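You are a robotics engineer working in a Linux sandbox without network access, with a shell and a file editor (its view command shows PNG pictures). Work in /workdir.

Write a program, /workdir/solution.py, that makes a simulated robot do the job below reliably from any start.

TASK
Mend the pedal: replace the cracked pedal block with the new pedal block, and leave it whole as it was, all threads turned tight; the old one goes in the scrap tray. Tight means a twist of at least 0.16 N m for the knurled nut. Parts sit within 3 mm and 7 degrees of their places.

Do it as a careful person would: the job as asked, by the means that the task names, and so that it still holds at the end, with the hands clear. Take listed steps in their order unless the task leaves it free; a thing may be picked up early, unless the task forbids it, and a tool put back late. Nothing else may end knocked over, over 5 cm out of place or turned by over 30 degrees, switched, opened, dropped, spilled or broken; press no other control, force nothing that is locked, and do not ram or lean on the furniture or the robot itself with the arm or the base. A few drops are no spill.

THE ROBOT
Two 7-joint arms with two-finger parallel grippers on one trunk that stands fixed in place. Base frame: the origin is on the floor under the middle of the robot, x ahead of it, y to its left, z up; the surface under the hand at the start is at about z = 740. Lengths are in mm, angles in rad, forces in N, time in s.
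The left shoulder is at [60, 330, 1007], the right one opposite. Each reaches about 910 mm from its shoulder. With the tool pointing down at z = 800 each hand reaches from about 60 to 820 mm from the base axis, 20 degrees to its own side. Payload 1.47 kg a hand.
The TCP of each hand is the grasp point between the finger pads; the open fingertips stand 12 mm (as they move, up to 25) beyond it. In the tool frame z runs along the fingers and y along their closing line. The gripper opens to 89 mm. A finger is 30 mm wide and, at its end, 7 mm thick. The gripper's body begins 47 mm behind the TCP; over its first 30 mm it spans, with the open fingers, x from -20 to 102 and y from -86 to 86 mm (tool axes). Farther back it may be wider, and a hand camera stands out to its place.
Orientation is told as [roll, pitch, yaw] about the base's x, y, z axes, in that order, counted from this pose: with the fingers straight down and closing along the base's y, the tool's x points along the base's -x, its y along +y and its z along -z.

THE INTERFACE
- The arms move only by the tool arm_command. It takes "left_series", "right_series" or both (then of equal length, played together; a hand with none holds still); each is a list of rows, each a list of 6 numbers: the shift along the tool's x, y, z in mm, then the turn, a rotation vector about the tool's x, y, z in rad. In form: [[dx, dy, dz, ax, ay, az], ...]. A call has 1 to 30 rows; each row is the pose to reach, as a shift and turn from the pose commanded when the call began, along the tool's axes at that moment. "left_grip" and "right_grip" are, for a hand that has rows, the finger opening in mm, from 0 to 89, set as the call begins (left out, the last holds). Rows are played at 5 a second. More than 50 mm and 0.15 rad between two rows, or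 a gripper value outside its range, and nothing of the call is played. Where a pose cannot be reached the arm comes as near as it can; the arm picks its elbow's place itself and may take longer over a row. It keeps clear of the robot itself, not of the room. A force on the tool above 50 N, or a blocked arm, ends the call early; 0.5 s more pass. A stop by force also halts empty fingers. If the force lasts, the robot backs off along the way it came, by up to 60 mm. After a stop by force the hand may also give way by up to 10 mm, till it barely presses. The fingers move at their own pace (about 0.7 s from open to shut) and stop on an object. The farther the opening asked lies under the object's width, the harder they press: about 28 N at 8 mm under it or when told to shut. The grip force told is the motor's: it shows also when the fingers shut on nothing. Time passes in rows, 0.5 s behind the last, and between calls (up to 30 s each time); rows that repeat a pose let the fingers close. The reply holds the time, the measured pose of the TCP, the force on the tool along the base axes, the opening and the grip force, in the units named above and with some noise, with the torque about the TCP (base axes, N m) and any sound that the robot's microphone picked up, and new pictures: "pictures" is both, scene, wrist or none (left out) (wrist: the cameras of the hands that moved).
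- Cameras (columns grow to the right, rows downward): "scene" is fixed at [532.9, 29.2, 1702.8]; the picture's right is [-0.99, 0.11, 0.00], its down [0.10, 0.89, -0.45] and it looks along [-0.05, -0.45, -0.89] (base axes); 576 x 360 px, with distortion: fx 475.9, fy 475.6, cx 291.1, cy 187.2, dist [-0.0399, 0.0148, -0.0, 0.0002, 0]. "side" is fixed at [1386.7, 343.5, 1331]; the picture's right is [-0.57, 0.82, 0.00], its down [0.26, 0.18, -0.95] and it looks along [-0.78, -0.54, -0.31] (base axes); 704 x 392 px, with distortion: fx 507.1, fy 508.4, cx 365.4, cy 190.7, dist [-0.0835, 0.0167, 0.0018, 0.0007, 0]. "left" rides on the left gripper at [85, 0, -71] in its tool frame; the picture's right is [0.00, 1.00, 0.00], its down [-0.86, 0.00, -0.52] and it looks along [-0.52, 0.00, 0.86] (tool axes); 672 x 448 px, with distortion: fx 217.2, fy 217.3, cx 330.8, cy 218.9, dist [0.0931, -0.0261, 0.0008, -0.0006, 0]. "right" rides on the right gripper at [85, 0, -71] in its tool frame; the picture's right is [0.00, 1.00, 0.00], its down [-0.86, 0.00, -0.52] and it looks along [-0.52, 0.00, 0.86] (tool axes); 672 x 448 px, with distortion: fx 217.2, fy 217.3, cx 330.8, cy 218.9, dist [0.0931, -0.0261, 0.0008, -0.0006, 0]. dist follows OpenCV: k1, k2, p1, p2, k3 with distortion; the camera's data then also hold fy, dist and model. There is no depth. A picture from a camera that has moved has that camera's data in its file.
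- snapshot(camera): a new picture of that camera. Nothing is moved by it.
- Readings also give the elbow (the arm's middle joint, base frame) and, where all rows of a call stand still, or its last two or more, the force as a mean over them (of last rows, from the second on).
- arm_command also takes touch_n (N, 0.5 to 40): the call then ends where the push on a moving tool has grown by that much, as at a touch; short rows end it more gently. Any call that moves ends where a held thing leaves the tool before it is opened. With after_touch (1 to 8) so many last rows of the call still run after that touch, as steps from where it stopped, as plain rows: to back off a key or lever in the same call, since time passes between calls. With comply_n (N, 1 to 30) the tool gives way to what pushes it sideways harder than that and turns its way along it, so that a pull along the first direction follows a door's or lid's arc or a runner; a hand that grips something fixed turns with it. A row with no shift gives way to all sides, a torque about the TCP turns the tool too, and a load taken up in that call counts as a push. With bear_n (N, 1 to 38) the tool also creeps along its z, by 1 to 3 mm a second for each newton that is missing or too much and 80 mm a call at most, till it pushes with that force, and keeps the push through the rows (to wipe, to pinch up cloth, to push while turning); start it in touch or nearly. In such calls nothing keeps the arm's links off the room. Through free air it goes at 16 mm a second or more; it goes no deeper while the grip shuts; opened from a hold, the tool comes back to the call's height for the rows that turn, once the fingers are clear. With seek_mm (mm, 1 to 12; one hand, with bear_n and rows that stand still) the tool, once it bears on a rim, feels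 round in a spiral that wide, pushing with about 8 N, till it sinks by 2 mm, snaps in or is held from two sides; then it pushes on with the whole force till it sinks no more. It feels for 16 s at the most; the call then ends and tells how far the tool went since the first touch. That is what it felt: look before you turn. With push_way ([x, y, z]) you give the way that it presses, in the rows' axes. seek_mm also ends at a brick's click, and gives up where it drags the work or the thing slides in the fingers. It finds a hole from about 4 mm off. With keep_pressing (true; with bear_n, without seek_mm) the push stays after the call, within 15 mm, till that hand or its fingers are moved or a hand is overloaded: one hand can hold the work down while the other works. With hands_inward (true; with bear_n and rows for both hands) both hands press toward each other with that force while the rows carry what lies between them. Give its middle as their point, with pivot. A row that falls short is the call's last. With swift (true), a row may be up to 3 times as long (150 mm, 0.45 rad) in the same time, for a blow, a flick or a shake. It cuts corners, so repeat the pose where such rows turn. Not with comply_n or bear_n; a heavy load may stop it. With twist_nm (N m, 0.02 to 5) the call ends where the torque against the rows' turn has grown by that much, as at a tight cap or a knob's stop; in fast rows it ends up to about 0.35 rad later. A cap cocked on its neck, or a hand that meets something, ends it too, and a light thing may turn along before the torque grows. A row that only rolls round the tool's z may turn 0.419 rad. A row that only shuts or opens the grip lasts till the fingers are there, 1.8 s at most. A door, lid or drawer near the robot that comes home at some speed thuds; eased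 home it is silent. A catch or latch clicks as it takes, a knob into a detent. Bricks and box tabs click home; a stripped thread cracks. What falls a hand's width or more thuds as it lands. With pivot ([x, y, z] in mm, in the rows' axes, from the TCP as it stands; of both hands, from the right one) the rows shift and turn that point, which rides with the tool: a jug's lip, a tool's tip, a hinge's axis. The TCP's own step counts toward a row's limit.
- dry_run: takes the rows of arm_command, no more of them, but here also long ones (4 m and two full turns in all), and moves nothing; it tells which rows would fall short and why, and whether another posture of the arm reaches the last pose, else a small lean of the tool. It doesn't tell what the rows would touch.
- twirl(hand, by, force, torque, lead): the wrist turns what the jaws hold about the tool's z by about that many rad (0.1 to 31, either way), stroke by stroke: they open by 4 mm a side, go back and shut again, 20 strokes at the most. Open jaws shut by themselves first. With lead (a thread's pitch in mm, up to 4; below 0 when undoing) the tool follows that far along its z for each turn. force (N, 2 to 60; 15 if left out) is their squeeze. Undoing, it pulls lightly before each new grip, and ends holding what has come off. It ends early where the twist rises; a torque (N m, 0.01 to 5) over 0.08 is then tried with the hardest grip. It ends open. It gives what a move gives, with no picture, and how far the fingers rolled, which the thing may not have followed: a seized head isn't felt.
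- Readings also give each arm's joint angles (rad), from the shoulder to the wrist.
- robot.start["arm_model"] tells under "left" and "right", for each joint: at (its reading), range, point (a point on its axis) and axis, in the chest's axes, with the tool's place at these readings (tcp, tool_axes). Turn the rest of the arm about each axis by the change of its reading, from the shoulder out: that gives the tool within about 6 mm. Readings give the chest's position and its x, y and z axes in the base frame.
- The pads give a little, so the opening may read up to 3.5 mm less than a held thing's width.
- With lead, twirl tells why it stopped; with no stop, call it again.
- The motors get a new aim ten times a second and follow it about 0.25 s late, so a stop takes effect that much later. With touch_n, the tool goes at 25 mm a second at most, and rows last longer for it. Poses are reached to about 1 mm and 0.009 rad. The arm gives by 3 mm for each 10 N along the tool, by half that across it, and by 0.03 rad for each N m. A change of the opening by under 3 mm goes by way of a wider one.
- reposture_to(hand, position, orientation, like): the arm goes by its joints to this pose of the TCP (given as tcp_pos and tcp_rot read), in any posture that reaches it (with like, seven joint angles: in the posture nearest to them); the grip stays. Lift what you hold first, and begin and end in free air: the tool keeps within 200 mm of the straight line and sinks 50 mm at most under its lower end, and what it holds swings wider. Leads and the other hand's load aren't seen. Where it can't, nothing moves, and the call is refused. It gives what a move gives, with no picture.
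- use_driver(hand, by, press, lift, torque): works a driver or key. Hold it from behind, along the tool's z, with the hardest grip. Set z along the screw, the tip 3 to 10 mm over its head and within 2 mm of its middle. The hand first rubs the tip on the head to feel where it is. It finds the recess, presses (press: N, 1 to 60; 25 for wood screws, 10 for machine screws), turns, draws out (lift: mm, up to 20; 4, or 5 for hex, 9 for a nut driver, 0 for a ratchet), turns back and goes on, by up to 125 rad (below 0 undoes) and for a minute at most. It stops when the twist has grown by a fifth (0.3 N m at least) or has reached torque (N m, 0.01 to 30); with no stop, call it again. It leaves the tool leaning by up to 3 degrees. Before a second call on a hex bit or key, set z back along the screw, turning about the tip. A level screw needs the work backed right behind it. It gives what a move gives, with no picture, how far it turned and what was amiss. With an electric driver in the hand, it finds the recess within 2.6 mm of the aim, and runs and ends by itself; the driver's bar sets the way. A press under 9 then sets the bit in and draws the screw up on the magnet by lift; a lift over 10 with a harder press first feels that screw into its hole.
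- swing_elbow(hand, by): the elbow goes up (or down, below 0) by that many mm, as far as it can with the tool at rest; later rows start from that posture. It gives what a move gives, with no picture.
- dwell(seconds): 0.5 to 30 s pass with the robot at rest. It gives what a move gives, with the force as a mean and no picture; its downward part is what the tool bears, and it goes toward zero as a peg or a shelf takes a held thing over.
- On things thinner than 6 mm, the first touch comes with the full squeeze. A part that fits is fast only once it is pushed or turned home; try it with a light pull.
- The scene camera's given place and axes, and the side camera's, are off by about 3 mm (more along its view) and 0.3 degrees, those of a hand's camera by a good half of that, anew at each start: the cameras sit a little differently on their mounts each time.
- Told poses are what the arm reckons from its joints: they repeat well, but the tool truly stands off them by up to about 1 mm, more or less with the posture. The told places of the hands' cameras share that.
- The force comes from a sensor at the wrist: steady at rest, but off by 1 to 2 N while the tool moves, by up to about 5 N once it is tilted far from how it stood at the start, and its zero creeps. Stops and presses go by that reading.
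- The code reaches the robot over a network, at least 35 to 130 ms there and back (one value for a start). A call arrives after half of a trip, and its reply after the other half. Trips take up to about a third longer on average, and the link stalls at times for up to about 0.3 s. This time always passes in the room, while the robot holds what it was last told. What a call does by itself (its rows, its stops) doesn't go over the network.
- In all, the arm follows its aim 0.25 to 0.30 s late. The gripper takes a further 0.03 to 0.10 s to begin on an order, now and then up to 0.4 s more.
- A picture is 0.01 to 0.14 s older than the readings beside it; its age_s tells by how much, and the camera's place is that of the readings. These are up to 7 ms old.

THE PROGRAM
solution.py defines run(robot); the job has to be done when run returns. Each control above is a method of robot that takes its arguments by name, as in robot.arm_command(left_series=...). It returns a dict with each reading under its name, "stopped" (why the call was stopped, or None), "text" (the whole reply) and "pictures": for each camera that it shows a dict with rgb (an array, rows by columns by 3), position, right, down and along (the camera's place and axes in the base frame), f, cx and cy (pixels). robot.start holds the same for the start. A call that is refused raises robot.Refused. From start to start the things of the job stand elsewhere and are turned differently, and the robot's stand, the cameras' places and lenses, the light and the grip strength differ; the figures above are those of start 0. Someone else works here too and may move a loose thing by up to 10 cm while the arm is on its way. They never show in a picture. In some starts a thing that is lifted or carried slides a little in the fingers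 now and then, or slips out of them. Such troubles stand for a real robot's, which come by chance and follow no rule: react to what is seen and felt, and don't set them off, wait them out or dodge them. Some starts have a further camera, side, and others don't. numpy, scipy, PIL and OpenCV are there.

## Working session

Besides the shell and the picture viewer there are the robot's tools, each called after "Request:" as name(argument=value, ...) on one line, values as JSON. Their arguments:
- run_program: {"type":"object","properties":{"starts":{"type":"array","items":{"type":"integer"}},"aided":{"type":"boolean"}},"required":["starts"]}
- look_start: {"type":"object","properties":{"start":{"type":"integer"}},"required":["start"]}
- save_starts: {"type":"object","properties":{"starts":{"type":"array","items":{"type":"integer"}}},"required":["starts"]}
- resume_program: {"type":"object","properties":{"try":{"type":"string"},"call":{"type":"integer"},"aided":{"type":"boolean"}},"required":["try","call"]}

Start 0 reads:
t: 0.0
left_tcp_pos: [317.5, -39.8, 1156.3]
left_tcp_rot: [0.0, 0.0, -0.002]
left_force: [0.0, 0.0, 0.0]
left_wrist_torque: [0.0, 0.0, 0.0]
left_gripper_width: 88.8
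left_finger_force: 0.2
left_joint angles: [0.916, -0.047, 0.044, 1.55, 0.002, 1.641, -2.183]
left_elbow: [82.0, 297.9, 1302.0]
right_tcp_pos: [364.2, -432.4, 1163.6]
right_tcp_rot: [-0.002, -0.002, 0.0]
right_force: [0.0, 0.0, 0.0]
right_wrist_torque: [0.0, 0.0, 0.0]
right_gripper_width: 88.8
right_finger_force: 0.0
right_joint angles: [-1.216, -0.606, 0.553, 1.904, 0.311, 1.759, 2.454]
right_elbow: [41.1, -198.0, 1273.0]
chest position: [-0.2, -0.0, 1007.1]
chest axes: [[1.0, 0.0, 0.0], [0.0, 1.0, 0.0], [0.0, 0.0, 1.0]]
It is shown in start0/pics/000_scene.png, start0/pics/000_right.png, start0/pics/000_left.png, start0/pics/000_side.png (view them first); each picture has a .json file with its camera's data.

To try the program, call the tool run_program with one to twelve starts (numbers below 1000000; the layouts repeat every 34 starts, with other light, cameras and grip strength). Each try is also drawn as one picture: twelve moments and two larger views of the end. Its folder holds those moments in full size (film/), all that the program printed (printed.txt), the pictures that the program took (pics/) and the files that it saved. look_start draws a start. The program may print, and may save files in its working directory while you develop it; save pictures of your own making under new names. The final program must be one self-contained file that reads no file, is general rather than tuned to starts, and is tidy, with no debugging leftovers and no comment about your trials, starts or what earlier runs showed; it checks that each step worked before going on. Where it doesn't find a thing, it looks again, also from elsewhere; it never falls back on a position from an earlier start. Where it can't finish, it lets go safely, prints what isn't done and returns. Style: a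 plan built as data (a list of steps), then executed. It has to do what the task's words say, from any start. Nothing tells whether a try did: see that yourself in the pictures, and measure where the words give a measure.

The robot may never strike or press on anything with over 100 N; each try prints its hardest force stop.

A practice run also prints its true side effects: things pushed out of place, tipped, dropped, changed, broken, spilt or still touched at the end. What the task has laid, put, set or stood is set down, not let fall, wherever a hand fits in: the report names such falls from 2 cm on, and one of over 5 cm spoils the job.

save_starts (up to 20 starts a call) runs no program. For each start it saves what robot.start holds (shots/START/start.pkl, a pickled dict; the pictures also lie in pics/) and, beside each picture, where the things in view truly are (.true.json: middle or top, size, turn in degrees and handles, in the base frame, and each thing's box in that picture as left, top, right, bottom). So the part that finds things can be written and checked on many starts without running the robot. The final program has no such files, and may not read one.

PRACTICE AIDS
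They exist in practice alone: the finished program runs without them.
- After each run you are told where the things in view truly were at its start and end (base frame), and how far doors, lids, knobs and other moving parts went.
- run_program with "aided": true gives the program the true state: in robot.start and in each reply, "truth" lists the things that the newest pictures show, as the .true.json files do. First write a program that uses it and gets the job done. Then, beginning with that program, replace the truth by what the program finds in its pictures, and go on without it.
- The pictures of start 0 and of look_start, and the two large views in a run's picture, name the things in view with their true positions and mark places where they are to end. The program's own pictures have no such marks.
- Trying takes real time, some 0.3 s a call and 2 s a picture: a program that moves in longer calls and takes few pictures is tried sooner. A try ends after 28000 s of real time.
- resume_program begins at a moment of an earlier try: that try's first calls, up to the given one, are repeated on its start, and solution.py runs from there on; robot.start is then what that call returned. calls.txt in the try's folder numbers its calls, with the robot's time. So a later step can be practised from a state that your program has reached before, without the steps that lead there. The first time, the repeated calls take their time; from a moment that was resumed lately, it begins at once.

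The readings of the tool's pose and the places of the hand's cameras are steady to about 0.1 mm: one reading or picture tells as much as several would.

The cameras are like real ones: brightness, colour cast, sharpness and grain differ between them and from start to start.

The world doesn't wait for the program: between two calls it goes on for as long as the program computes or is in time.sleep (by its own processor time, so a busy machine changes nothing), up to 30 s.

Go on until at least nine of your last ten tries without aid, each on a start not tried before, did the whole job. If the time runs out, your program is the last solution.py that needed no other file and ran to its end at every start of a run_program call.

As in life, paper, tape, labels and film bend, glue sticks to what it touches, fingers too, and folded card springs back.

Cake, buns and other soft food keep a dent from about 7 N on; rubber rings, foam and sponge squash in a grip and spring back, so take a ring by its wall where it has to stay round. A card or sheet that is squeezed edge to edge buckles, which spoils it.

```bash
cd /workdir; ls -laR . | head -50; cat start0/pics/*.json; nproc; python3 --version; pip list 2>/dev/null
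```

```text
.:
total 16
drwxr-xr-x  4 agent agent 4096 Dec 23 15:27 .
drwxr-xr-x 22 root  root  4096 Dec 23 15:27 ..
drwxr-xr-x  2 agent agent 4096 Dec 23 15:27 pics
drwxr-xr-x  3 agent agent 4096 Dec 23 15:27 start0

./pics:
total 8
drwxr-xr-x 2 agent agent 4096 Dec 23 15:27 .
drwxr-xr-x 4 agent agent 4096 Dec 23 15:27 ..

./start0:
total 12
drwxr-xr-x 3 agent agent 4096 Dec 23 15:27 .
drwxr-xr-x 4 agent agent 4096 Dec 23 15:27 ..
drwxr-xr-x 2 agent agent 4096 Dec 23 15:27 pics

./start0/pics:
total 1484
drwxr-xr-x 2 agent agent   4096 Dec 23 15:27 .
drwxr-xr-x 3 agent agent   4096 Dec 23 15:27 ..
-rw-r--r-- 1 agent agent    274 Jan  1  1970 000_left.json
-rw-r--r-- 1 agent agent 414966 Jan  1  1970 000_left.png
-rw-r--r-- 1 agent agent    273 Jan  1  1970 000_right.json
-rw-r--r-- 1 agent agent 405202 Jan  1  1970 000_right.png
-rw-r--r-- 1 agent agent    271 Jan  1  1970 000_scene.json
-rw-r--r-- 1 agent agent 286103 Jan  1  1970 000_scene.png
-rw-r--r-- 1 agent agent    275 Jan  1  1970 000_side.json
-rw-r--r-- 1 agent agent 382269 Jan  1  1970 000_side.png
{"position": [232.6, -39.8, 1227.4], "right": [0.0023, 1.0, -0.0008], "down": [0.8557, -0.0016, 0.5176], "along": [0.5176, -0.0019, -0.8557], "f": 217.2, "cx": 330.8, "cy": 218.9, "fy": 217.3, "dist": [0.0931, -0.0261, 0.0008, -0.0006, 0], "model": "radial", "age_s": 0.038}{"position": [278.2, -432.2, 1233.4], "right": [-0.0001, 1.0, -0.0017], "down": [0.855, 0.0008, 0.5187], "along": [0.5187, -0.0014, -0.855], "f": 217.2, "cx": 330.8, "cy": 218.9, "fy": 217.3, "dist": [0.0931, -0.0261, 0.0008, -0.0006, 0], "model": "radial", "age_s": 0.023}{"position": [532.9, 29.2, 1702.8], "right": [-0.9941, 0.1083, 0.0], "down": [0.0965, 0.8859, -0.4537], "along": [-0.0492, -0.4511, -0.8911], "f": 475.9, "cx": 291.1, "cy": 187.2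, "fy": 475.6, "dist": [-0.0399, 0.0148, -0.0, 0.0002, 0], "model": "radial", "age_s": 0.066}{"position": [1386.7, 343.5, 1331.0], "right": [-0.5679, 0.8231, 0.0], "down": [0.2582, 0.1782, -0.9495], "along": [-0.7816, -0.5392, -0.3137], "f": 507.1, "cx": 365.4, "cy": 190.7, "fy": 508.4, "dist": [-0.0835, 0.0167, 0.0018, 0.0007, 0], "model": "radial", "age_s": 0.104}2
Python 3.13.15
```

View /workdir/start0/pics/000_scene.png

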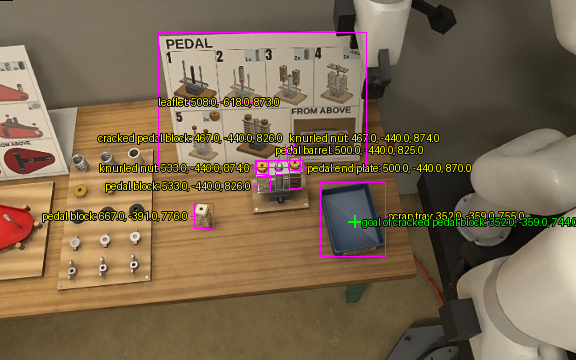

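View /workdir/start0/pics/000_right.png

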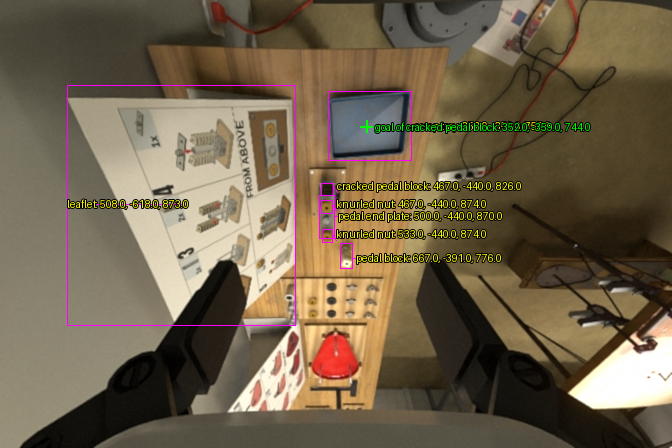

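View /workdir/start0/pics/000_left.png

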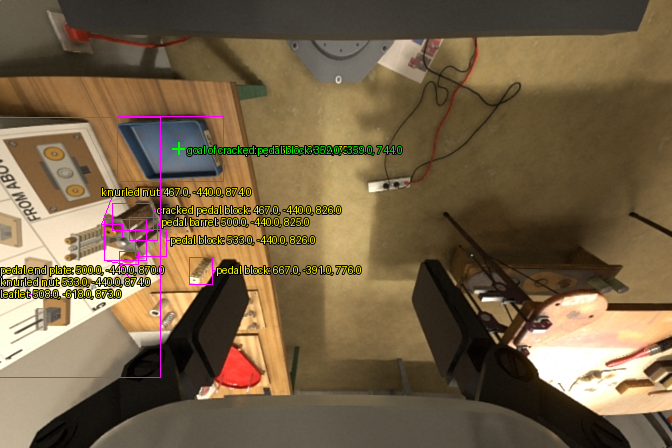

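View /workdir/start0/pics/000_side.png

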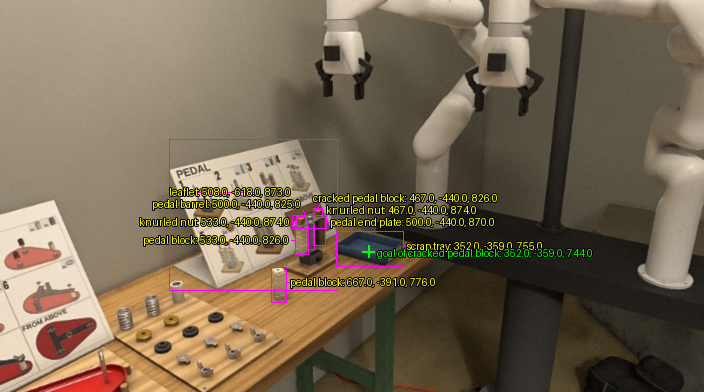

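Request:
save_starts(starts=[0,1,2,3,4,5,6,7,8,9,10,11,12,13,14,15,16,17,18,19])

```text
shots/0: start.pkl, pics/000_scene.true.json, pics/000_right.true.json, pics/000_left.true.json, pics/000_side.true.json
shots/1: start.pkl, pics/000_scene.true.json, pics/000_right.true.json, pics/000_left.true.json, pics/000_side.true.json
shots/2: start.pkl, pics/000_scene.true.json, pics/000_right.true.json, pics/000_left.true.json, pics/000_side.true.json
shots/3: start.pkl, pics/000_scene.true.json, pics/000_right.true.json, pics/000_left.true.json, pics/000_side.true.json
shots/4: start.pkl, pics/000_scene.true.json, pics/000_right.true.json, pics/000_left.true.json, pics/000_side.true.json
shots/5: start.pkl, pics/000_scene.true.json, pics/000_right.true.json, pics/000_left.true.json, pics/000_side.true.json
shots/6: start.pkl, pics/000_scene.true.json, pics/000_right.true.json, pics/000_left.true.json, pics/000_side.true.json
shots/7: start.pkl, pics/000_scene.true.json, pics/000_right.true.json, pics/000_left.true.json, pics/000_side.true.json
shots/8: start.pkl, pics/000_scene.true.json, pics/000_right.true.json, pics/000_left.true.json, pics/000_side.true.json
shots/9: start.pkl, pics/000_scene.true.json, pics/000_right.true.json, pics/000_left.true.json, pics/000_side.true.json
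shots/10: start.pkl, pics/000_scene.true.json, pics/000_right.true.json, pics/000_left.true.json, pics/000_side.true.json
shots/11: start.pkl, pics/000_scene.true.json, pics/000_right.true.json, pics/000_left.true.json, pics/000_side.true.json
shots/12: start.pkl, pics/000_scene.true.json, pics/000_right.true.json, pics/000_left.true.json, pics/000_side.true.json
shots/13: start.pkl, pics/000_scene.true.json, pics/000_right.true.json, pics/000_left.true.json, pics/000_side.true.json
shots/14: start.pkl, pics/000_scene.true.json, pics/000_right.true.json, pics/000_left.true.json, pics/000_side.true.json
shots/15: start.pkl, pics/000_scene.true.json, pics/000_right.true.json, pics/000_left.true.json, pics/000_side.true.json
shots/16: start.pkl, pics/000_scene.true.json, pics/000_right.true.json, pics/000_left.true.json, pics/000_side.true.json
shots/17: start.pkl, pics/000_scene.true.json, pics/000_right.true.json, pics/000_left.true.json, pics/000_side.true.json
shots/18: start.pkl, pics/000_scene.true.json, pics/000_right.true.json, pics/000_left.true.json, pics/000_side.true.json
shots/19: start.pkl, pics/000_scene.true.json, pics/000_right.true.json, pics/000_left.true.json, pics/000_side.true.json
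```

Request:
save_starts(starts=[20,21,22,23,24,25,26,27,28,29,30,31,32,33])

```text
shots/20: start.pkl, pics/000_scene.true.json, pics/000_right.true.json, pics/000_left.true.json, pics/000_side.true.json
shots/21: start.pkl, pics/000_scene.true.json, pics/000_right.true.json, pics/000_left.true.json, pics/000_side.true.json
shots/22: start.pkl, pics/000_scene.true.json, pics/000_right.true.json, pics/000_left.true.json, pics/000_side.true.json
shots/23: start.pkl, pics/000_scene.true.json, pics/000_right.true.json, pics/000_left.true.json, pics/000_side.true.json
shots/24: start.pkl, pics/000_scene.true.json, pics/000_right.true.json, pics/000_left.true.json, pics/000_side.true.json
shots/25: start.pkl, pics/000_scene.true.json, pics/000_right.true.json, pics/000_left.true.json, pics/000_side.true.json
shots/26: start.pkl, pics/000_scene.true.json, pics/000_right.true.json, pics/000_left.true.json, pics/000_side.true.json
shots/27: start.pkl, pics/000_scene.true.json, pics/000_right.true.json, pics/000_left.true.json, pics/000_side.true.json
shots/28: start.pkl, pics/000_scene.true.json, pics/000_right.true.json, pics/000_left.true.json, pics/000_side.true.json
shots/29: start.pkl, pics/000_scene.true.json, pics/000_right.true.json, pics/000_left.true.json, pics/000_side.true.json
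shots/30: start.pkl, pics/000_scene.true.json, pics/000_right.true.json, pics/000_left.true.json, pics/000_side.true.json
shots/31: start.pkl, pics/000_scene.true.json, pics/000_right.true.json, pics/000_left.true.json, pics/000_side.true.json
shots/32: start.pkl, pics/000_scene.true.json, pics/000_right.true.json, pics/000_left.true.json, pics/000_side.true.json
shots/33: start.pkl, pics/000_scene.true.json, pics/000_right.true.json, pics/000_left.true.json, pics/000_side.true.json
```

```bash
cd /workdir; ls shots/0 shots/0/pics; cat shots/0/pics/000_scene.true.json; echo; python3 -c "
import pickle
d=pickle.load(open('shots/0/start.pkl','rb'))
for k,v in d.items():
    if k=='pictures':
        for c,p in v.items(): print(c,{a:(b if a!='rgb' else b.shape) for a,b in p.items()})
    else: print(k,v)
"
```

```text
shots/0:
pics
start.pkl

shots/0/pics:
000_left.json
000_left.png
000_left.true.json
000_right.json
000_right.png
000_right.true.json
000_scene.json
000_scene.png
000_scene.true.json
000_side.json
000_side.png
000_side.true.json
{"time_s": 0.0, "things": [{"name": "pedal block", "centre": [533.0, -440.0, 826.0], "size": [24.0, 24.0, 72.0], "yaw": 180.0, "tilt": 0, "foot_top_z": [790.0, 862.0], "box": [257, 176, 270, 191]}, {"name": "pedal block", "centre": [667.0, -391.0, 776.0], "size": [24.0, 24.0, 72.0], "yaw": -19.0, "tilt": 0, "foot_top_z": [740.0, 812.0], "box": [194, 203, 213, 228]}, {"name": "pedal barrel", "centre": [500.0, -440.0, 825.0], "size": [18.0, 18.0, 71.0], "yaw": -180.0, "tilt": 0, "foot_top_z": [790.0, 861.0], "box": [275, 174, 283, 189]}, {"name": "pedal end plate", "centre": [500.0, -440.0, 870.0], "size": [98.0, 28.0, 16.0], "yaw": 180.0, "tilt": 0, "foot_top_z": [862.0, 878.0], "box": [255, 160, 303, 177]}, {"name": "knurled nut", "centre":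 [533.0, -440.0, 874.0], "size": [22.0, 22.0, 18.0], "yaw": -180.0, "tilt": 0, "foot_top_z": [865.0, 883.0], "box": [256, 161, 268, 174]}, {"name": "knurled nut", "centre": [467.0, -440.0, 874.0], "size": [22.0, 22.0, 18.0], "yaw": -180.0, "tilt": 0, "foot_top_z": [865.0, 883.0], "box": [289, 157, 300, 170]}, {"name": "cracked pedal block", "centre": [467.0, -440.0, 826.0], "size": [24.0, 24.0, 72.0], "yaw": 180.0, "tilt": 0, "foot_top_z": [790.0, 862.0], "box": [289, 173, 301, 188]}, {"name": "scrap tray", "top": [352.0, -359.0, 744.0], "size": [104.0, 144.0], "yaw": -176.0}, {"name": "leaflet", "centre": [508.0, -618.0, 873.0], "size": [420.0, 193.0, 265.0], "yaw": 176.0, "tilt": 0, "foot_top_z": [740.0, 1005.0], "box": [158, 32, 366, 167]}, {"name": "scrap tray", "centre": [352.0, -359.0, 755.0], "size": [110.0, 150.0, 30.0], "yaw": -176.0, "tilt": 0, "foot_top_z": [740.0, 770.0], "box": [320, 182, 385, 256]}]}
stopped None
text t: 0.0
left_tcp_pos: [317.5, -39.8, 1156.3]
left_tcp_rot: [0.0, 0.0, -0.002]
left_force: [0.0, 0.0, 0.0]
left_wrist_torque: [0.0, 0.0, 0.0]
left_gripper_width: 88.8
left_finger_force: 0.2
left_joint angles: [0.916, -0.047, 0.044, 1.55, 0.002, 1.641, -2.183]
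left_elbow: [82.0, 297.9, 1302.0]
right_tcp_pos: [364.2, -432.4, 1163.6]
right_tcp_rot: [-0.002, -0.002, 0.0]
right_force: [0.0, 0.0, 0.0]
right_wrist_torque: [0.0, 0.0, 0.0]
right_gripper_width: 88.8
right_finger_force: 0.0
right_joint angles: [-1.216, -0.606, 0.553, 1.904, 0.311, 1.759, 2.454]
right_elbow: [41.1, -198.0, 1273.0]
chest position: [-0.2, -0.0, 1007.1]
chest axes: [[1.0, 0.0, 0.0], [0.0, 1.0, 0.0], [0.0, 0.0, 1.0]]
t 0.0
left_tcp_pos [317.5, -39.8, 1156.3]
left_tcp_rot [0.0, 0.0, -0.002]
left_force [0.0, 0.0, 0.0]
left_wrist_torque [0.0, 0.0, 0.0]
left_gripper_width 88.8
left_finger_force 0.2
left_joint angles [0.916, -0.047, 0.044, 1.55, 0.002, 1.641, -2.183]
left_elbow [82.0, 297.9, 1302.0]
right_tcp_pos [364.2, -432.4, 1163.6]
right_tcp_rot [-0.002, -0.002, 0.0]
right_force [0.0, 0.0, 0.0]
right_wrist_torque [0.0, 0.0, 0.0]
right_gripper_width 88.8
right_finger_force 0.0
right_joint angles [-1.216, -0.606, 0.553, 1.904, 0.311, 1.759, 2.454]
right_elbow [41.1, -198.0, 1273.0]
chest position [-0.2, -0.0, 1007.1]
chest axes [[1.0, 0.0, 0.0], [0.0, 1.0, 0.0], [0.0, 0.0, 1.0]]
scene {'position': array([ 532.9,   29.2, 1702.8]), 'right': array([-0.9941,  0.1083,  0.    ]), 'down': array([ 0.0965,  0.8859, -0.4537]), 'along': array([-0.0492, -0.4511, -0.8911]), 'f': 475.9, 'cx': 291.1, 'cy': 187.2, 'fy': 475.6, 'dist': array([-0.0399,  0.0148, -0.    ,  0.0002,  0.    ]), 'model': 'radial', 'age_s': 0.066, 'rgb': (360, 576, 3)}
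right {'position': array([ 278.2, -432.2, 1233.4]), 'right': array([-1.0e-04,  1.0e+00, -1.7e-03]), 'down': array([8.550e-01, 8.000e-04, 5.187e-01]), 'along': array([ 0.5187, -0.0014, -0.855 ]), 'f': 217.2, 'cx': 330.8, 'cy': 218.9, 'fy': 217.3, 'dist': array([ 0.0931, -0.0261,  0.0008, -0.0006,  0.    ]), 'model': 'radial', 'age_s': 0.023, 'rgb': (448, 672, 3)}
left {'position': array([ 232.6,  -39.8, 1227.4]), 'right': array([ 2.3e-03,  1.0e+00, -8.0e-04]), 'down': array([ 0.8557, -0.0016,  0.5176]), 'along': array([ 0.5176, -0.0019, -0.8557]), 'f': 217.2, 'cx': 330.8, 'cy': 218.9, 'fy': 217.3, 'dist': array([ 0.0931, -0.0261,  0.0008, -0.0006,  0.    ]), 'model': 'radial', 'age_s': 0.038, 'rgb': (448, 672, 3)}
side {'position': array([1386.7,  343.5, 1331. ]), 'right': array([-0.5679,  0.8231,  0.    ]), 'down': array([ 0.2582,  0.1782, -0.9495]), 'along': array([-0.7816, -0.5392, -0.3137]), 'f': 507.1, 'cx': 365.4, 'cy': 190.7, 'fy': 508.4, 'dist': array([-0.0835,  0.0167,  0.0018,  0.0007,  0.    ]), 'model': 'radial', 'age_s': 0.104, 'rgb': (392, 704, 3)}
arm_model {'left': {'at': [0.91717, -0.048, 0.04311, 1.54985, 0.00209, 1.63974, -2.18288], 'range': [[-3.05433, 3.05433], [-2.02458, 2.05949], [-3.05433, 3.05433], [-0.05236, 3.15905], [-3.05433, 3.05433], [-1.65806, 3.10669], [-3.05433, 3.05433]], 'point': [[60.0, 330.0, 0.0], [60.0, 330.0, 0.0], [51.5, 341.2, 292.7], [81.5, 298.2, 295.2], [274.2, 22.5, 396.1], [274.2, 22.5, 396.1], [317.8, -39.8, 299.1]], 'axis': [[0.0, 0.0, -1.0], [0.7939, 0.6081, 0.0], [0.0292, -0.0381, -0.9989], [0.8193, 0.5734, 0.0021], [-0.5719, 0.8174, -0.0689], [0.8194, 0.5733, -0.0001], [0.0001, 0.0, 1.0]], 'slides': [False, False, False, False, False, False, False], 'tcp': [317.7, -39.8, 149.3], 'tool_axes': [[-1.0, 0.0016, 0.0001], [0.0016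, 1.0, 0.0], [-0.0001, 0.0, -1.0]]}, 'right': {'at': [-1.21649, -0.60633, 0.55362, 1.90468, 0.30997, 1.75929, 2.45446], 'range': [[-3.05433, 3.05433], [-2.02458, 2.05949], [-3.05433, 3.05433], [-0.05236, 3.15905], [-3.05433, 3.05433], [-1.65806, 3.10669], [-3.05433, 3.05433]], 'point': [[60.0, -330.0, 0.0], [60.0, -330.0, 0.0], [2.1, -173.4, 240.8], [40.7, -198.2, 266.2], [305.1, -384.2, 403.3], [305.1, -384.2, 403.3], [364.0, -432.5, 306.5]], 'axis': [[0.0, 0.0, 1.0], [0.9379, 0.3469, 0.0], [-0.1977, 0.5345, 0.8217], [0.648, 0.7003, -0.2996], [0.7597, -0.6222, 0.1887], [0.6336, 0.7736, -0.0001], [0.001, -0.001, -1.0]], 'slides': [False, False, False, False, False, False, False], 'tcp': [364.2, -432.6, 156.7], 'tool_axes': [[-1.0, -0.0009, -0.001], [-0.0009, 1.0, -0.001], [0.001, -0.001, -1.0]]}}
```

```bash
cd /workdir; mkdir -p dev; cat > dev/lay.py <<'E'
import pickle,json,glob,numpy as np
from PIL import Image, ImageDraw
ims=[]
for s in range(34):
    d=pickle.load(open(f'shots/{s}/start.pkl','rb'))
    T={}
    for f in glob.glob(f'shots/{s}/pics/*.true.json'):
        for t in json.load(open(f))['things']:
            if 'centre' in t: T[(t['name'],tuple(t['centre']))]=t
    print('---',s,list(d['pictures']),d['left_tcp_pos'],d['left_tcp_rot'],d['right_tcp_pos'],d['right_tcp_rot'],d['chest position'], 'scene',d['pictures']['scene']['position'],d['pictures']['scene']['rgb'].shape, d['pictures']['right']['rgb'].shape, d['pictures']['right']['f'])
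    print('   ','; '.join(f"{k[0]} {[int(x) for x in k[1]]} y{t['yaw']:.0f}" + (f" {t['size']}" if k[0] in('pedal end plate','scrap tray','leaflet') else '') for k,t in sorted(T.items())))
    im=Image.fromarray(d['pictures']['scene']['rgb']).resize((576,360)); ImageDraw.Draw(im).text((5,5),str(s),fill=(255,255,0)); ims.append(im)
for j in range(3):
    M=Image.new('RGB',(576*3,360*4))
    for i,im in enumerate(ims[j*12:j*12+12]): M.paste(im,(576*(i%3),360*(i//3)))
    M.save(f'dev/m{j}.png')
E
python3 dev/lay.py
```

```text
--- 0 ['scene', 'right', 'left', 'side'] [317.5, -39.8, 1156.3] [0.0, 0.0, -0.002] [364.2, -432.4, 1163.6] [-0.002, -0.002, 0.0] [-0.2, -0.0, 1007.1] scene [ 532.9   29.2 1702.8] (360, 576, 3) (448, 672, 3) 217.2
    cracked pedal block [467, -440, 826] y180; knurled nut [467, -440, 874] y-180; knurled nut [533, -440, 874] y-180; leaflet [508, -618, 873] y176 [420.0, 193.0, 265.0]; pedal barrel [500, -440, 825] y-180; pedal block [533, -440, 826] y180; pedal block [667, -391, 776] y-19; pedal end plate [500, -440, 870] y180 [98.0, 28.0, 16.0]; scrap tray [352, -359, 755] y-176 [110.0, 150.0, 30.0]
--- 1 ['scene', 'right', 'left', 'side'] [342.6, 191.1, 1148.3] [0.0, -0.002, 0.0] [374.8, -113.4, 1145.0] [0.0, 0.0, 0.0] [0.1, -0.1, 1007.0] scene [ 329.7  490.6 2059.6] (360, 576, 3) (448, 672, 3) 217.2
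    cracked pedal block [606, 54, 826] y-135; knurled nut [606, 54, 874] y-135; knurled nut [653, 101, 874] y-135; pedal barrel [629, 78, 825] y-135; pedal block [653, 101, 826] y-135; pedal block [742, 115, 776] y160; pedal end plate [629, 78, 870] y-135 [98.0, 28.0, 16.0]; scrap tray [543, 172, 755] y146 [110.0, 150.0, 30.0]
--- 2 ['scene', 'right', 'left', 'side'] [363.0, 431.6, 1149.9] [-0.002, -0.002, 0.005] [390.2, 33.5, 1068.9] [0.002, 0.0, 0.0] [-0.0, 0.0, 1007.0] scene [  74.1  578.5 1735.8] (360, 576, 3) (448, 672, 3) 217.2
    cracked pedal block [440, 417, 826] y-90; knurled nut [440, 417, 874] y-90; knurled nut [440, 483, 874] y-90; leaflet [615, 471, 873] y-90 [420.0, 193.0, 265.0]; pedal barrel [440, 450, 825] y-90; pedal block [440, 483, 826] y-90; pedal block [469, 633, 776] y-67; pedal end plate [440, 450, 870] y-90 [98.0, 28.0, 16.0]; scrap tray [344, 316, 755] y74 [110.0, 150.0, 30.0]
--- 3 ['scene', 'right', 'left', 'side'] [484.9, 308.0, 1115.3] [0.0, 0.0, 0.0] [384.2, -77.7, 1074.7] [0.0, 0.0, -0.002] [0.1, 0.0, 1007.1] scene [ 816.7  986.7 1669.8] (360, 576, 3) (448, 672, 3) 217.2
    cracked pedal block [535, 54, 826] y-135; knurled nut [535, 54, 874] y-135; knurled nut [582, 101, 874] y-135; leaflet [721, -29, 873] y-132 [420.0, 193.0, 265.0]; pedal barrel [559, 78, 825] y-135; pedal block [582, 101, 826] y-135; pedal block [669, 305, 776] y89; pedal end plate [559, 78, 870] y-135 [98.0, 28.0, 16.0]; saddle washer [732, 354, 758] y-135; saddle wing nut [687, 399, 760] y-45; scrap tray [383, 27, 755] y-161 [110.0, 150.0, 30.0]
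--- 4 ['scene', 'right', 'left', 'side'] [422.7, 188.2, 1060.4] [0.0, 0.0, 0.002] [367.3, -135.6, 1128.1] [0.0, -0.002, 0.0] [0.0, 0.0, 1007.0] scene [ 753.   614.2 1419.4] (360, 576, 3) (448, 672, 3) 217.2
    cracked pedal block [606, -16, 826] y-135; knurled nut [606, -16, 874] y-135; knurled nut [653, 30, 874] y-135; pedal barrel [629, 7, 825] y-135; pedal block [610, 155, 776] y20; pedal block [653, 30, 826] y-135; pedal end plate [629, 7, 870] y-135 [98.0, 28.0, 16.0]; scrap tray [470, -74, 755] y38 [110.0, 150.0, 30.0]
--- 5 ['scene', 'right', 'left', 'side'] [407.5, 219.1, 1063.5] [0.0, 0.0, -0.002] [370.0, -127.8, 1082.6] [0.0, 0.0, -0.002] [-0.1, -0.1, 1006.9] scene [ 135.8   93.4 1708.8] (360, 576, 3) (448, 672, 3) 217.2
    cracked pedal block [535, 54, 826] y-135; knurled nut [535, 54, 874] y-135; knurled nut [582, 101, 874] y-135; leaflet [721, 0, 873] y-137 [420.0, 193.0, 265.0]; pedal barrel [559, 78, 825] y-135; pedal block [582, 101, 826] y-135; pedal block [667, 193, 776] y-137; pedal end plate [559, 78, 870] y-135 [98.0, 28.0, 16.0]; scrap tray [385, 0, 755] y-134 [110.0, 150.0, 30.0]
--- 6 ['scene', 'right', 'left', 'side'] [340.3, 193.7, 1146.7] [0.0, 0.0, 0.0] [373.1, -119.8, 1155.3] [0.0, 0.0, 0.0] [0.0, -0.0, 1007.0] scene [ 388.7  402.4 1716. ] (360, 576, 3) (448, 672, 3) 217.2
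    cracked pedal block [535, 54, 826] y-135; knurled nut [535, 54, 874] y-135; knurled nut [582, 101, 874] y-135; pedal barrel [559, 78, 825] y-135; pedal block [582, 101, 826] y-135; pedal block [682, 149, 776] y171; pedal end plate [559, 78, 870] y-135 [98.0, 28.0, 16.0]; scrap tray [374, -18, 755] y-135 [110.0, 150.0, 30.0]
--- 7 ['scene', 'right', 'left', 'side'] [325.7, 400.8, 1141.8] [0.0, 0.0, 0.0] [391.8, 2.3, 1144.0] [-0.002, 0.0, -0.002] [0.1, 0.0, 1007.1] scene [-154.1  907.4 1937.4] (360, 576, 3) (448, 672, 3) 217.2
    cracked pedal block [390, 467, 826] y-90; knurled nut [390, 467, 874] y-90; knurled nut [390, 533, 874] y-90; leaflet [585, 482, 873] y-92 [420.0, 193.0, 265.0]; pedal barrel [390, 500, 825] y-90; pedal block [390, 533, 826] y-90; pedal block [451, 451, 776] y-107; pedal end plate [390, 500, 870] y-90 [98.0, 28.0, 16.0]; scrap tray [317, 375, 755] y-101 [110.0, 150.0, 30.0]
--- 8 ['scene', 'right', 'left', 'side'] [392.0, 482.2, 1084.3] [0.0, 0.0, 0.0] [461.5, 25.7, 1080.8] [-0.002, 0.0, 0.002] [0.0, -0.2, 1007.0] scene [ 453.    45.7 1756.4] (360, 576, 3) (448, 672, 3) 217.2
    cracked pedal block [440, 467, 826] y-90; knurled nut [440, 467, 874] y-90; knurled nut [440, 533, 874] y-90; leaflet [605, 485, 873] y-89 [420.0, 193.0, 265.0]; pedal barrel [440, 500, 825] y-90; pedal block [440, 533, 826] y-90; pedal block [449, 370, 776] y176; pedal end plate [440, 500, 870] y-90 [98.0, 28.0, 16.0]; scrap tray [335, 328, 755] y-86 [110.0, 150.0, 30.0]
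--- 9 ['scene', 'right', 'left', 'side'] [332.7, 206.0, 1148.3] [0.002, 0.002, 0.0] [361.9, -149.6, 1162.1] [0.0, 0.0, 0.0] [0.2, 0.0, 1007.1] scene [ 344.   245.3 1749.9] (360, 576, 3) (448, 672, 3) 217.2
    cracked pedal block [571, 19, 826] y-135; knurled nut [571, 19, 874] y-135; knurled nut [617, 66, 874] y-135; pedal barrel [594, 42, 825] y-135; pedal block [617, 66, 826] y-135; pedal block [625, 185, 776] y146; pedal end plate [594, 42, 870] y-135 [98.0, 28.0, 16.0]; scrap tray [427, -10, 755] y-162 [110.0, 150.0, 30.0]
--- 10 ['scene', 'right', 'left', 'side'] [426.8, 497.6, 1108.8] [0.0, 0.0, 0.0] [462.5, 5.5, 1107.0] [0.0, 0.0, 0.0] [-0.0, -0.0, 1006.9] scene [ 506.2   46.2 1799.7] (360, 576, 3) (448, 672, 3) 217.2
    cracked pedal block [540, 467, 826] y-90; knurled nut [540, 467, 874] y-90; knurled nut [540, 533, 874] y-90; leaflet [726, 523, 873] y-96 [420.0, 193.0, 265.0]; pedal barrel [540, 500, 825] y-90; pedal block [540, 533, 826] y-90; pedal block [550, 644, 776] y150; pedal end plate [540, 500, 870] y-90 [98.0, 28.0, 16.0]; scrap tray [442, 355, 755] y-102 [110.0, 150.0, 30.0]
--- 11 ['scene', 'right', 'left', 'side'] [392.6, 245.3, 1058.5] [0.0, 0.0, 0.0] [385.5, -69.5, 1064.4] [0.002, -0.002, 0.0] [-0.1, -0.1, 1006.9] scene [ 785.9  656.4 1511.6] (360, 576, 3) (448, 672, 3) 217.2
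    cracked pedal block [535, 54, 826] y-135; knurled nut [535, 54, 874] y-135; knurled nut [582, 101, 874] y-135; leaflet [732, -14, 873] y-140 [420.0, 193.0, 265.0]; pedal barrel [559, 78, 825] y-135; pedal block [582, 101, 826] y-135; pedal block [593, 155, 776] y-12; pedal end plate [559, 78, 870] y-135 [98.0, 28.0, 16.0]; saddle wing nut [687, 399, 760] y-45; scrap tray [380, 21, 755] y-116 [110.0, 150.0, 30.0]
--- 12 ['scene', 'right', 'left', 'side'] [319.4, -24.8, 1165.8] [0.003, -0.002, 0.0] [296.7, -450.0, 1073.3] [0.0, -0.002, 0.002] [-0.0, 0.0, 1006.9] scene [ 171.6  -40.2 1699.6] (360, 576, 3) (448, 672, 3) 217.2
    cracked pedal block [417, -390, 826] y-180; knurled nut [417, -390, 874] y-180; knurled nut [483, -390, 874] y-180; leaflet [482, -592, 873] y-178 [420.0, 193.0, 265.0]; pedal barrel [450, -390, 825] y-180; pedal block [452, -449, 776] y94; pedal block [483, -390, 826] y-180; pedal end plate [450, -390, 870] y-180 [98.0, 28.0, 16.0]; scrap tray [271, -383, 755] y-168 [110.0, 150.0, 30.0]
--- 13 ['scene', 'right', 'left', 'side'] [372.7, 120.5, 1126.9] [0.0, 0.0, 0.0] [428.4, -175.6, 1073.4] [-0.002, 0.0, 0.0] [0.3, -0.2, 1007.0] scene [ 306.5  168.3 1694.7] (360, 576, 3) (448, 672, 3) 217.2
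    cracked pedal block [641, -52, 826] y-135; knurled nut [641, -52, 874] y-135; knurled nut [688, -5, 874] y-135; leaflet [775, -159, 873] y-138 [420.0, 193.0, 265.0]; pedal barrel [665, -28, 825] y-135; pedal block [677, 98, 776] y-11; pedal block [688, -5, 826] y-135; pedal end plate [665, -28, 870] y-135 [98.0, 28.0, 16.0]; scrap tray [539, -91, 755] y-160 [110.0, 150.0, 30.0]
--- 14 ['scene', 'right', 'left', 'side'] [407.9, 218.4, 1165.5] [-0.001, 0.0, 0.0] [438.2, -147.6, 1064.2] [0.0, 0.0, 0.0] [0.0, -0.0, 1006.7] scene [ 397.8  187.8 1721.6] (360, 576, 3) (448, 672, 3) 217.2
    cracked pedal block [606, -16, 826] y-135; knurled nut [606, -16, 874] y-135; knurled nut [653, 30, 874] y-135; leaflet [741, -154, 873] y-136 [420.0, 193.0, 265.0]; pedal barrel [629, 7, 825] y-135; pedal block [653, 30, 826] y-135; pedal block [783, 140, 776] y22; pedal end plate [629, 7, 870] y-135 [98.0, 28.0, 16.0]; scrap tray [446, -29, 755] y-158 [110.0, 150.0, 30.0]
--- 15 ['scene', 'right', 'left', 'side'] [351.0, 453.6, 1101.8] [0.002, -0.002, 0.0] [316.3, 50.1, 1155.7] [0.0, -0.003, 0.002] [-0.2, -0.1, 1007.1] scene [ 305.8  176.3 1795.5] (360, 576, 3) (448, 672, 3) 217.2
    cracked pedal block [490, 517, 826] y-90; knurled nut [490, 517, 874] y-90; knurled nut [490, 583, 874] y-90; leaflet [680, 513, 873] y-94 [420.0, 193.0, 265.0]; pedal barrel [490, 550, 825] y-90; pedal block [490, 583, 826] y-90; pedal block [534, 686, 776] y33; pedal end plate [490, 550, 870] y-90 [98.0, 28.0, 16.0]; scrap tray [386, 356, 755] y-93 [110.0, 150.0, 30.0]
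--- 16 ['scene', 'right', 'left', 'side'] [335.9, 201.6, 1117.1] [0.0, 0.0, 0.0] [361.3, -149.4, 1124.9] [-0.002, 0.002, 0.0] [0.0, -0.1, 1007.0] scene [ 478.1  394.6 1703.6] (360, 576, 3) (448, 672, 3) 217.2
    cracked pedal block [606, 54, 826] y-135; knurled nut [606, 54, 874] y-135; knurled nut [653, 101, 874] y-135; pedal barrel [629, 78, 825] y-135; pedal block [653, 101, 826] y-135; pedal block [716, 216, 776] y-136; pedal end plate [629, 78, 870] y-135 [98.0, 28.0, 16.0]; scrap tray [501, -11, 755] y-131 [110.0, 150.0, 30.0]
--- 17 ['scene', 'right', 'left', 'side'] [515.4, 343.1, 1115.7] [0.0, 0.0, 0.0] [376.0, -107.9, 1105.3] [0.0, 0.0, 0.002] [0.1, -0.0, 1006.9] scene [ 356.   352.3 1701. ] (360, 576, 3) (448, 672, 3) 217.2
    cracked pedal block [535, 54, 826] y-135; knurled nut [535, 54, 874] y-135; knurled nut [582, 101, 874] y-135; pedal barrel [559, 78, 825] y-135; pedal block [481, 237, 776] y79; pedal block [582, 101, 826] y-135; pedal end plate [559, 78, 870] y-135 [98.0, 28.0, 16.0]; rubber pad [776, 310, 755] y-135; saddle washer [732, 354, 758] y-135; saddle washer [777, 400, 758] y-135; saddle wing nut [687, 399, 760] y-45; saddle wing nut [733, 444, 760] y-45; scrap tray [449, -36, 755] y-117 [110.0, 150.0, 30.0]
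--- 18 ['scene', 'right', 'left', 'side'] [400.0, 232.4, 1101.6] [0.0, 0.0, 0.0] [376.6, -108.9, 1125.4] [0.0, 0.0, -0.002] [-0.1, 0.0, 1007.0] scene [ 464.3  456.  1697.3] (360, 576, 3) (448, 672, 3) 217.2
    cracked pedal block [571, 90, 826] y-135; knurled nut [571, 90, 874] y-135; knurled nut [617, 136, 874] y-135; pedal barrel [594, 113, 825] y-135; pedal block [484, 155, 776] y-86; pedal block [617, 136, 826] y-135; pedal end plate [594, 113, 870] y-135 [98.0, 28.0, 16.0]; scrap tray [457, 2, 755] y-127 [110.0, 150.0, 30.0]
--- 19 ['scene', 'right', 'left', 'side'] [434.4, 159.5, 1069.7] [0.0, 0.0, 0.0] [422.2, -189.1, 1081.3] [0.0, 0.0, 0.0] [0.1, 0.2, 1006.8] scene [ 383.7  239.4 1751.3] (360, 576, 3) (448, 672, 3) 217.2
    cracked pedal block [606, -16, 826] y-135; knurled nut [606, -16, 874] y-135; knurled nut [653, 30, 874] y-135; leaflet [777, -86, 873] y-138 [420.0, 193.0, 265.0]; pedal barrel [629, 7, 825] y-135; pedal block [615, 155, 776] y-48; pedal block [653, 30, 826] y-135; pedal end plate [629, 7, 870] y-135 [98.0, 28.0, 16.0]; scrap tray [447, -37, 755] y-110 [110.0, 150.0, 30.0]
--- 20 ['scene', 'right', 'left', 'side'] [374.7, 271.9, 1094.5] [0.0, 0.0, 0.0] [378.8, -98.9, 1100.5] [0.001, -0.001, 0.0] [-0.1, -0.0, 1007.0] scene [ 206.2  164.8 1714.2] (360, 576, 3) (448, 672, 3) 217.2
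    cracked pedal block [535, 54, 826] y-135; knurled nut [535, 54, 874] y-135; knurled nut [582, 101, 874] y-135; leaflet [686, -72, 873] y-132 [420.0, 193.0, 265.0]; pedal barrel [559, 78, 825] y-135; pedal block [485, 178, 776] y26; pedal block [582, 101, 826] y-135; pedal end plate [559, 78, 870] y-135 [98.0, 28.0, 16.0]; scrap tray [406, 61, 755] y-164 [110.0, 150.0, 30.0]
--- 21 ['scene', 'right', 'left', 'side'] [358.3, 157.4, 1165.2] [0.0, 0.0, -0.002] [377.7, -100.5, 1155.2] [0.0, 0.0, 0.003] [0.1, 0.0, 1007.0] scene [ 745.2 1082.6 1542.7] (360, 576, 3) (448, 672, 3) 217.2
    cracked pedal block [606, 54, 826] y-135; knurled nut [606, 54, 874] y-135; knurled nut [653, 101, 874] y-135; pedal barrel [629, 78, 825] y-135; pedal block [592, 159, 776] y24; pedal block [653, 101, 826] y-135; pedal end plate [629, 78, 870] y-135 [98.0, 28.0, 16.0]; scrap tray [489, 16, 755] y-150 [110.0, 150.0, 30.0]
--- 22 ['scene', 'right', 'left', 'side'] [369.5, 513.1, 1110.7] [0.0, 0.0, 0.0] [388.9, 43.8, 1105.2] [0.0, 0.0, 0.0] [0.0, -0.1, 1007.0] scene [ 479.5   94.5 1779.7] (360, 576, 3) (448, 672, 3) 217.2
    cracked pedal block [490, 517, 826] y-90; knurled nut [490, 517, 874] y-90; knurled nut [490, 583, 874] y-90; leaflet [652, 549, 873] y-89 [420.0, 193.0, 265.0]; pedal barrel [490, 550, 825] y-90; pedal block [471, 659, 776] y36; pedal block [490, 583, 826] y-90; pedal end plate [490, 550, 870] y-90 [98.0, 28.0, 16.0]; scrap tray [387, 377, 755] y-77 [110.0, 150.0, 30.0]
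--- 23 ['scene', 'right', 'left', 'side'] [388.4, 251.7, 1079.0] [0.0, 0.001, 0.0] [370.1, -127.9, 1079.0] [-0.002, 0.0, -0.002] [-0.1, -0.0, 1007.0] scene [ 459.5  317.7 1731.3] (360, 576, 3) (448, 672, 3) 217.2
    cracked pedal block [641, 19, 826] y-135; knurled nut [641, 19, 874] y-135; knurled nut [688, 66, 874] y-135; pedal barrel [665, 42, 825] y-135; pedal block [688, 66, 826] y-135; pedal block [781, 79, 776] y104; pedal end plate [665, 42, 870] y-135 [98.0, 28.0, 16.0]; scrap tray [596, 115, 755] y133 [110.0, 150.0, 30.0]
--- 24 ['scene', 'right', 'left', 'side'] [366.2, 140.6, 1089.0] [0.0, -0.002, 0.002] [426.6, -179.7, 1076.4] [0.0, 0.0, 0.0] [0.0, -0.1, 1007.1] scene [ 447.8  354.9 1665.4] (360, 576, 3) (448, 672, 3) 217.2
    cracked pedal block [571, 19, 826] y-135; knurled nut [571, 19, 874] y-135; knurled nut [617, 66, 874] y-135; leaflet [718, -91, 873] y-132 [420.0, 193.0, 265.0]; pedal barrel [594, 42, 825] y-135; pedal block [617, 66, 826] y-135; pedal block [689, 190, 776] y0; pedal end plate [594, 42, 870] y-135 [98.0, 28.0, 16.0]; scrap tray [458, -38, 755] y-136 [110.0, 150.0, 30.0]
--- 25 ['scene', 'right', 'left', 'side'] [346.5, 306.7, 1128.8] [0.0, -0.002, 0.0] [390.1, -34.8, 1099.4] [0.0, 0.0, 0.0] [0.0, -0.1, 1007.0] scene [ 268.3  327.1 1694.9] (360, 576, 3) (448, 672, 3) 217.2
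    cracked pedal block [535, 125, 826] y-135; knurled nut [535, 125, 874] y-135; knurled nut [582, 172, 874] y-135; leaflet [717, 48, 873] y-133 [420.0, 193.0, 265.0]; pedal barrel [559, 148, 825] y-135; pedal block [582, 172, 826] y-135; pedal block [593, 427, 776] y161; pedal end plate [559, 148, 870] y-135 [98.0, 28.0, 16.0]; scrap tray [405, 64, 755] y-147 [110.0, 150.0, 30.0]
--- 26 ['scene', 'right', 'left', 'side'] [413.6, 208.6, 1076.2] [0.0, 0.0, 0.004] [356.5, -162.2, 1129.4] [0.0, 0.0, 0.0] [0.2, 0.1, 1006.9] scene [ 210.8  101.3 1743.2] (360, 576, 3) (448, 672, 3) 217.2
    cracked pedal block [571, 19, 826] y-135; knurled nut [571, 19, 874] y-135; knurled nut [617, 66, 874] y-135; pedal barrel [594, 42, 825] y-135; pedal block [607, 149, 776] y165; pedal block [617, 66, 826] y-135; pedal end plate [594, 42, 870] y-135 [98.0, 28.0, 16.0]; scrap tray [396, -4, 755] y-130 [110.0, 150.0, 30.0]
--- 27 ['scene', 'right', 'left', 'side'] [427.2, 504.0, 1087.4] [0.0, 0.0, 0.0] [316.2, 54.1, 1148.2] [0.0, 0.0, 0.0] [0.0, 0.1, 1006.9] scene [ -18.   916.6 1364.5] (360, 576, 3) (448, 672, 3) 217.2
    cracked pedal block [540, 467, 826] y-90; knurled nut [540, 467, 874] y-90; knurled nut [540, 533, 874] y-90; leaflet [732, 499, 873] y-86 [420.0, 193.0, 265.0]; pedal barrel [540, 500, 825] y-90; pedal block [462, 598, 776] y-119; pedal block [540, 533, 826] y-90; pedal end plate [540, 500, 870] y-90 [98.0, 28.0, 16.0]; scrap tray [492, 327, 755] y-102 [110.0, 150.0, 30.0]
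--- 28 ['scene', 'right', 'left', 'side'] [322.0, 222.9, 1134.2] [0.0, 0.0, 0.0] [381.7, -88.0, 1152.9] [0.0, 0.0, 0.0] [0.1, 0.1, 1007.0] scene [ 438.5  452.5 1691.8] (360, 576, 3) (448, 672, 3) 217.2
    cracked pedal block [535, 54, 826] y-135; knurled nut [535, 54, 874] y-135; knurled nut [582, 101, 874] y-135; pedal barrel [559, 78, 825] y-135; pedal block [582, 101, 826] y-135; pedal block [626, 173, 776] y-150; pedal end plate [559, 78, 870] y-135 [98.0, 28.0, 16.0]; scrap tray [408, 15, 755] y-125 [110.0, 150.0, 30.0]
--- 29 ['scene', 'right', 'left', 'side'] [394.7, 241.7, 1113.1] [0.0, 0.0, 0.002] [386.4, -66.3, 1112.7] [-0.004, -0.002, -0.002] [0.0, 0.0, 1007.1] scene [ 481.1  392.9 1716.2] (360, 576, 3) (448, 672, 3) 217.2
    cracked pedal block [535, 54, 826] y-135; knurled nut [535, 54, 874] y-135; knurled nut [582, 101, 874] y-135; leaflet [707, -56, 873] y-135 [420.0, 193.0, 265.0]; pedal barrel [559, 78, 825] y-135; pedal block [582, 101, 826] y-135; pedal block [590, 219, 776] y-10; pedal end plate [559, 78, 870] y-135 [98.0, 28.0, 16.0]; scrap tray [383, 47, 755] y-163 [110.0, 150.0, 30.0]
--- 30 ['scene', 'right', 'left', 'side'] [417.4, 199.0, 1092.9] [0.002, 0.0, 0.0] [430.6, -169.6, 1069.8] [0.0, 0.0, 0.0] [-0.1, -0.2, 1007.0] scene [ 222.5  156.1 1690.4] (360, 576, 3) (448, 672, 3) 217.2
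    cracked pedal block [535, 54, 826] y-135; knurled nut [535, 54, 874] y-135; knurled nut [582, 101, 874] y-135; leaflet [664, -59, 873] y-134 [420.0, 193.0, 265.0]; pedal barrel [559, 78, 825] y-135; pedal block [551, 242, 776] y160; pedal block [582, 101, 826] y-135; pedal end plate [559, 78, 870] y-135 [98.0, 28.0, 16.0]; scrap tray [437, 9, 755] y-134 [110.0, 150.0, 30.0]
--- 31 ['scene', 'right', 'left', 'side'] [420.1, 194.7, 1071.4] [0.0, 0.0, 0.0] [355.5, -163.7, 1149.4] [0.001, 0.0, 0.0] [-0.1, -0.0, 1007.0] scene [ 297.3  134.6 1710. ] (360, 576, 3) (448, 672, 3) 217.2
    cracked pedal block [606, -16, 826] y-135; knurled nut [606, -16, 874] y-135; knurled nut [653, 30, 874] y-135; pedal barrel [629, 7, 825] y-135; pedal block [554, -38, 776] y7; pedal block [653, 30, 826] y-135; pedal end plate [629, 7, 870] y-135 [98.0, 28.0, 16.0]; scrap tray [484, -95, 755] y-135 [110.0, 150.0, 30.0]
--- 32 ['scene', 'right', 'left', 'side'] [415.6, 204.0, 1070.6] [0.0, 0.0, 0.0] [383.4, -79.1, 1097.2] [0.0, 0.0, -0.002] [0.1, -0.1, 1007.1] scene [ 396.9  371.3 1711.7] (360, 576, 3) (448, 672, 3) 217.2
    cracked pedal block [535, 54, 826] y-135; knurled nut [535, 54, 874] y-135; knurled nut [582, 101, 874] y-135; leaflet [720, -15, 873] y-136 [420.0, 193.0, 265.0]; pedal barrel [559, 78, 825] y-135; pedal block [457, 162, 776] y-130; pedal block [582, 101, 826] y-135; pedal end plate [559, 78, 870] y-135 [98.0, 28.0, 16.0]; scrap tray [400, -23, 755] y-140 [110.0, 150.0, 30.0]
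--- 33 ['scene', 'right', 'left', 'side'] [429.9, 170.9, 1060.4] [0.0, 0.0, 0.0] [378.1, -104.2, 1164.5] [0.0, -0.002, -0.002] [-0.1, 0.0, 1007.1] scene [ 238.7  123.3 1703.5] (360, 576, 3) (448, 672, 3) 217.2
    cracked pedal block [571, 19, 826] y-135; knurled nut [571, 19, 874] y-135; knurled nut [617, 66, 874] y-135; pedal barrel [594, 42, 825] y-135; pedal block [547, 149, 776] y-3; pedal block [617, 66, 826] y-135; pedal end plate [594, 42, 870] y-135 [98.0, 28.0, 16.0]; scrap tray [411, -24, 755] y-134 [110.0, 150.0, 30.0]
```

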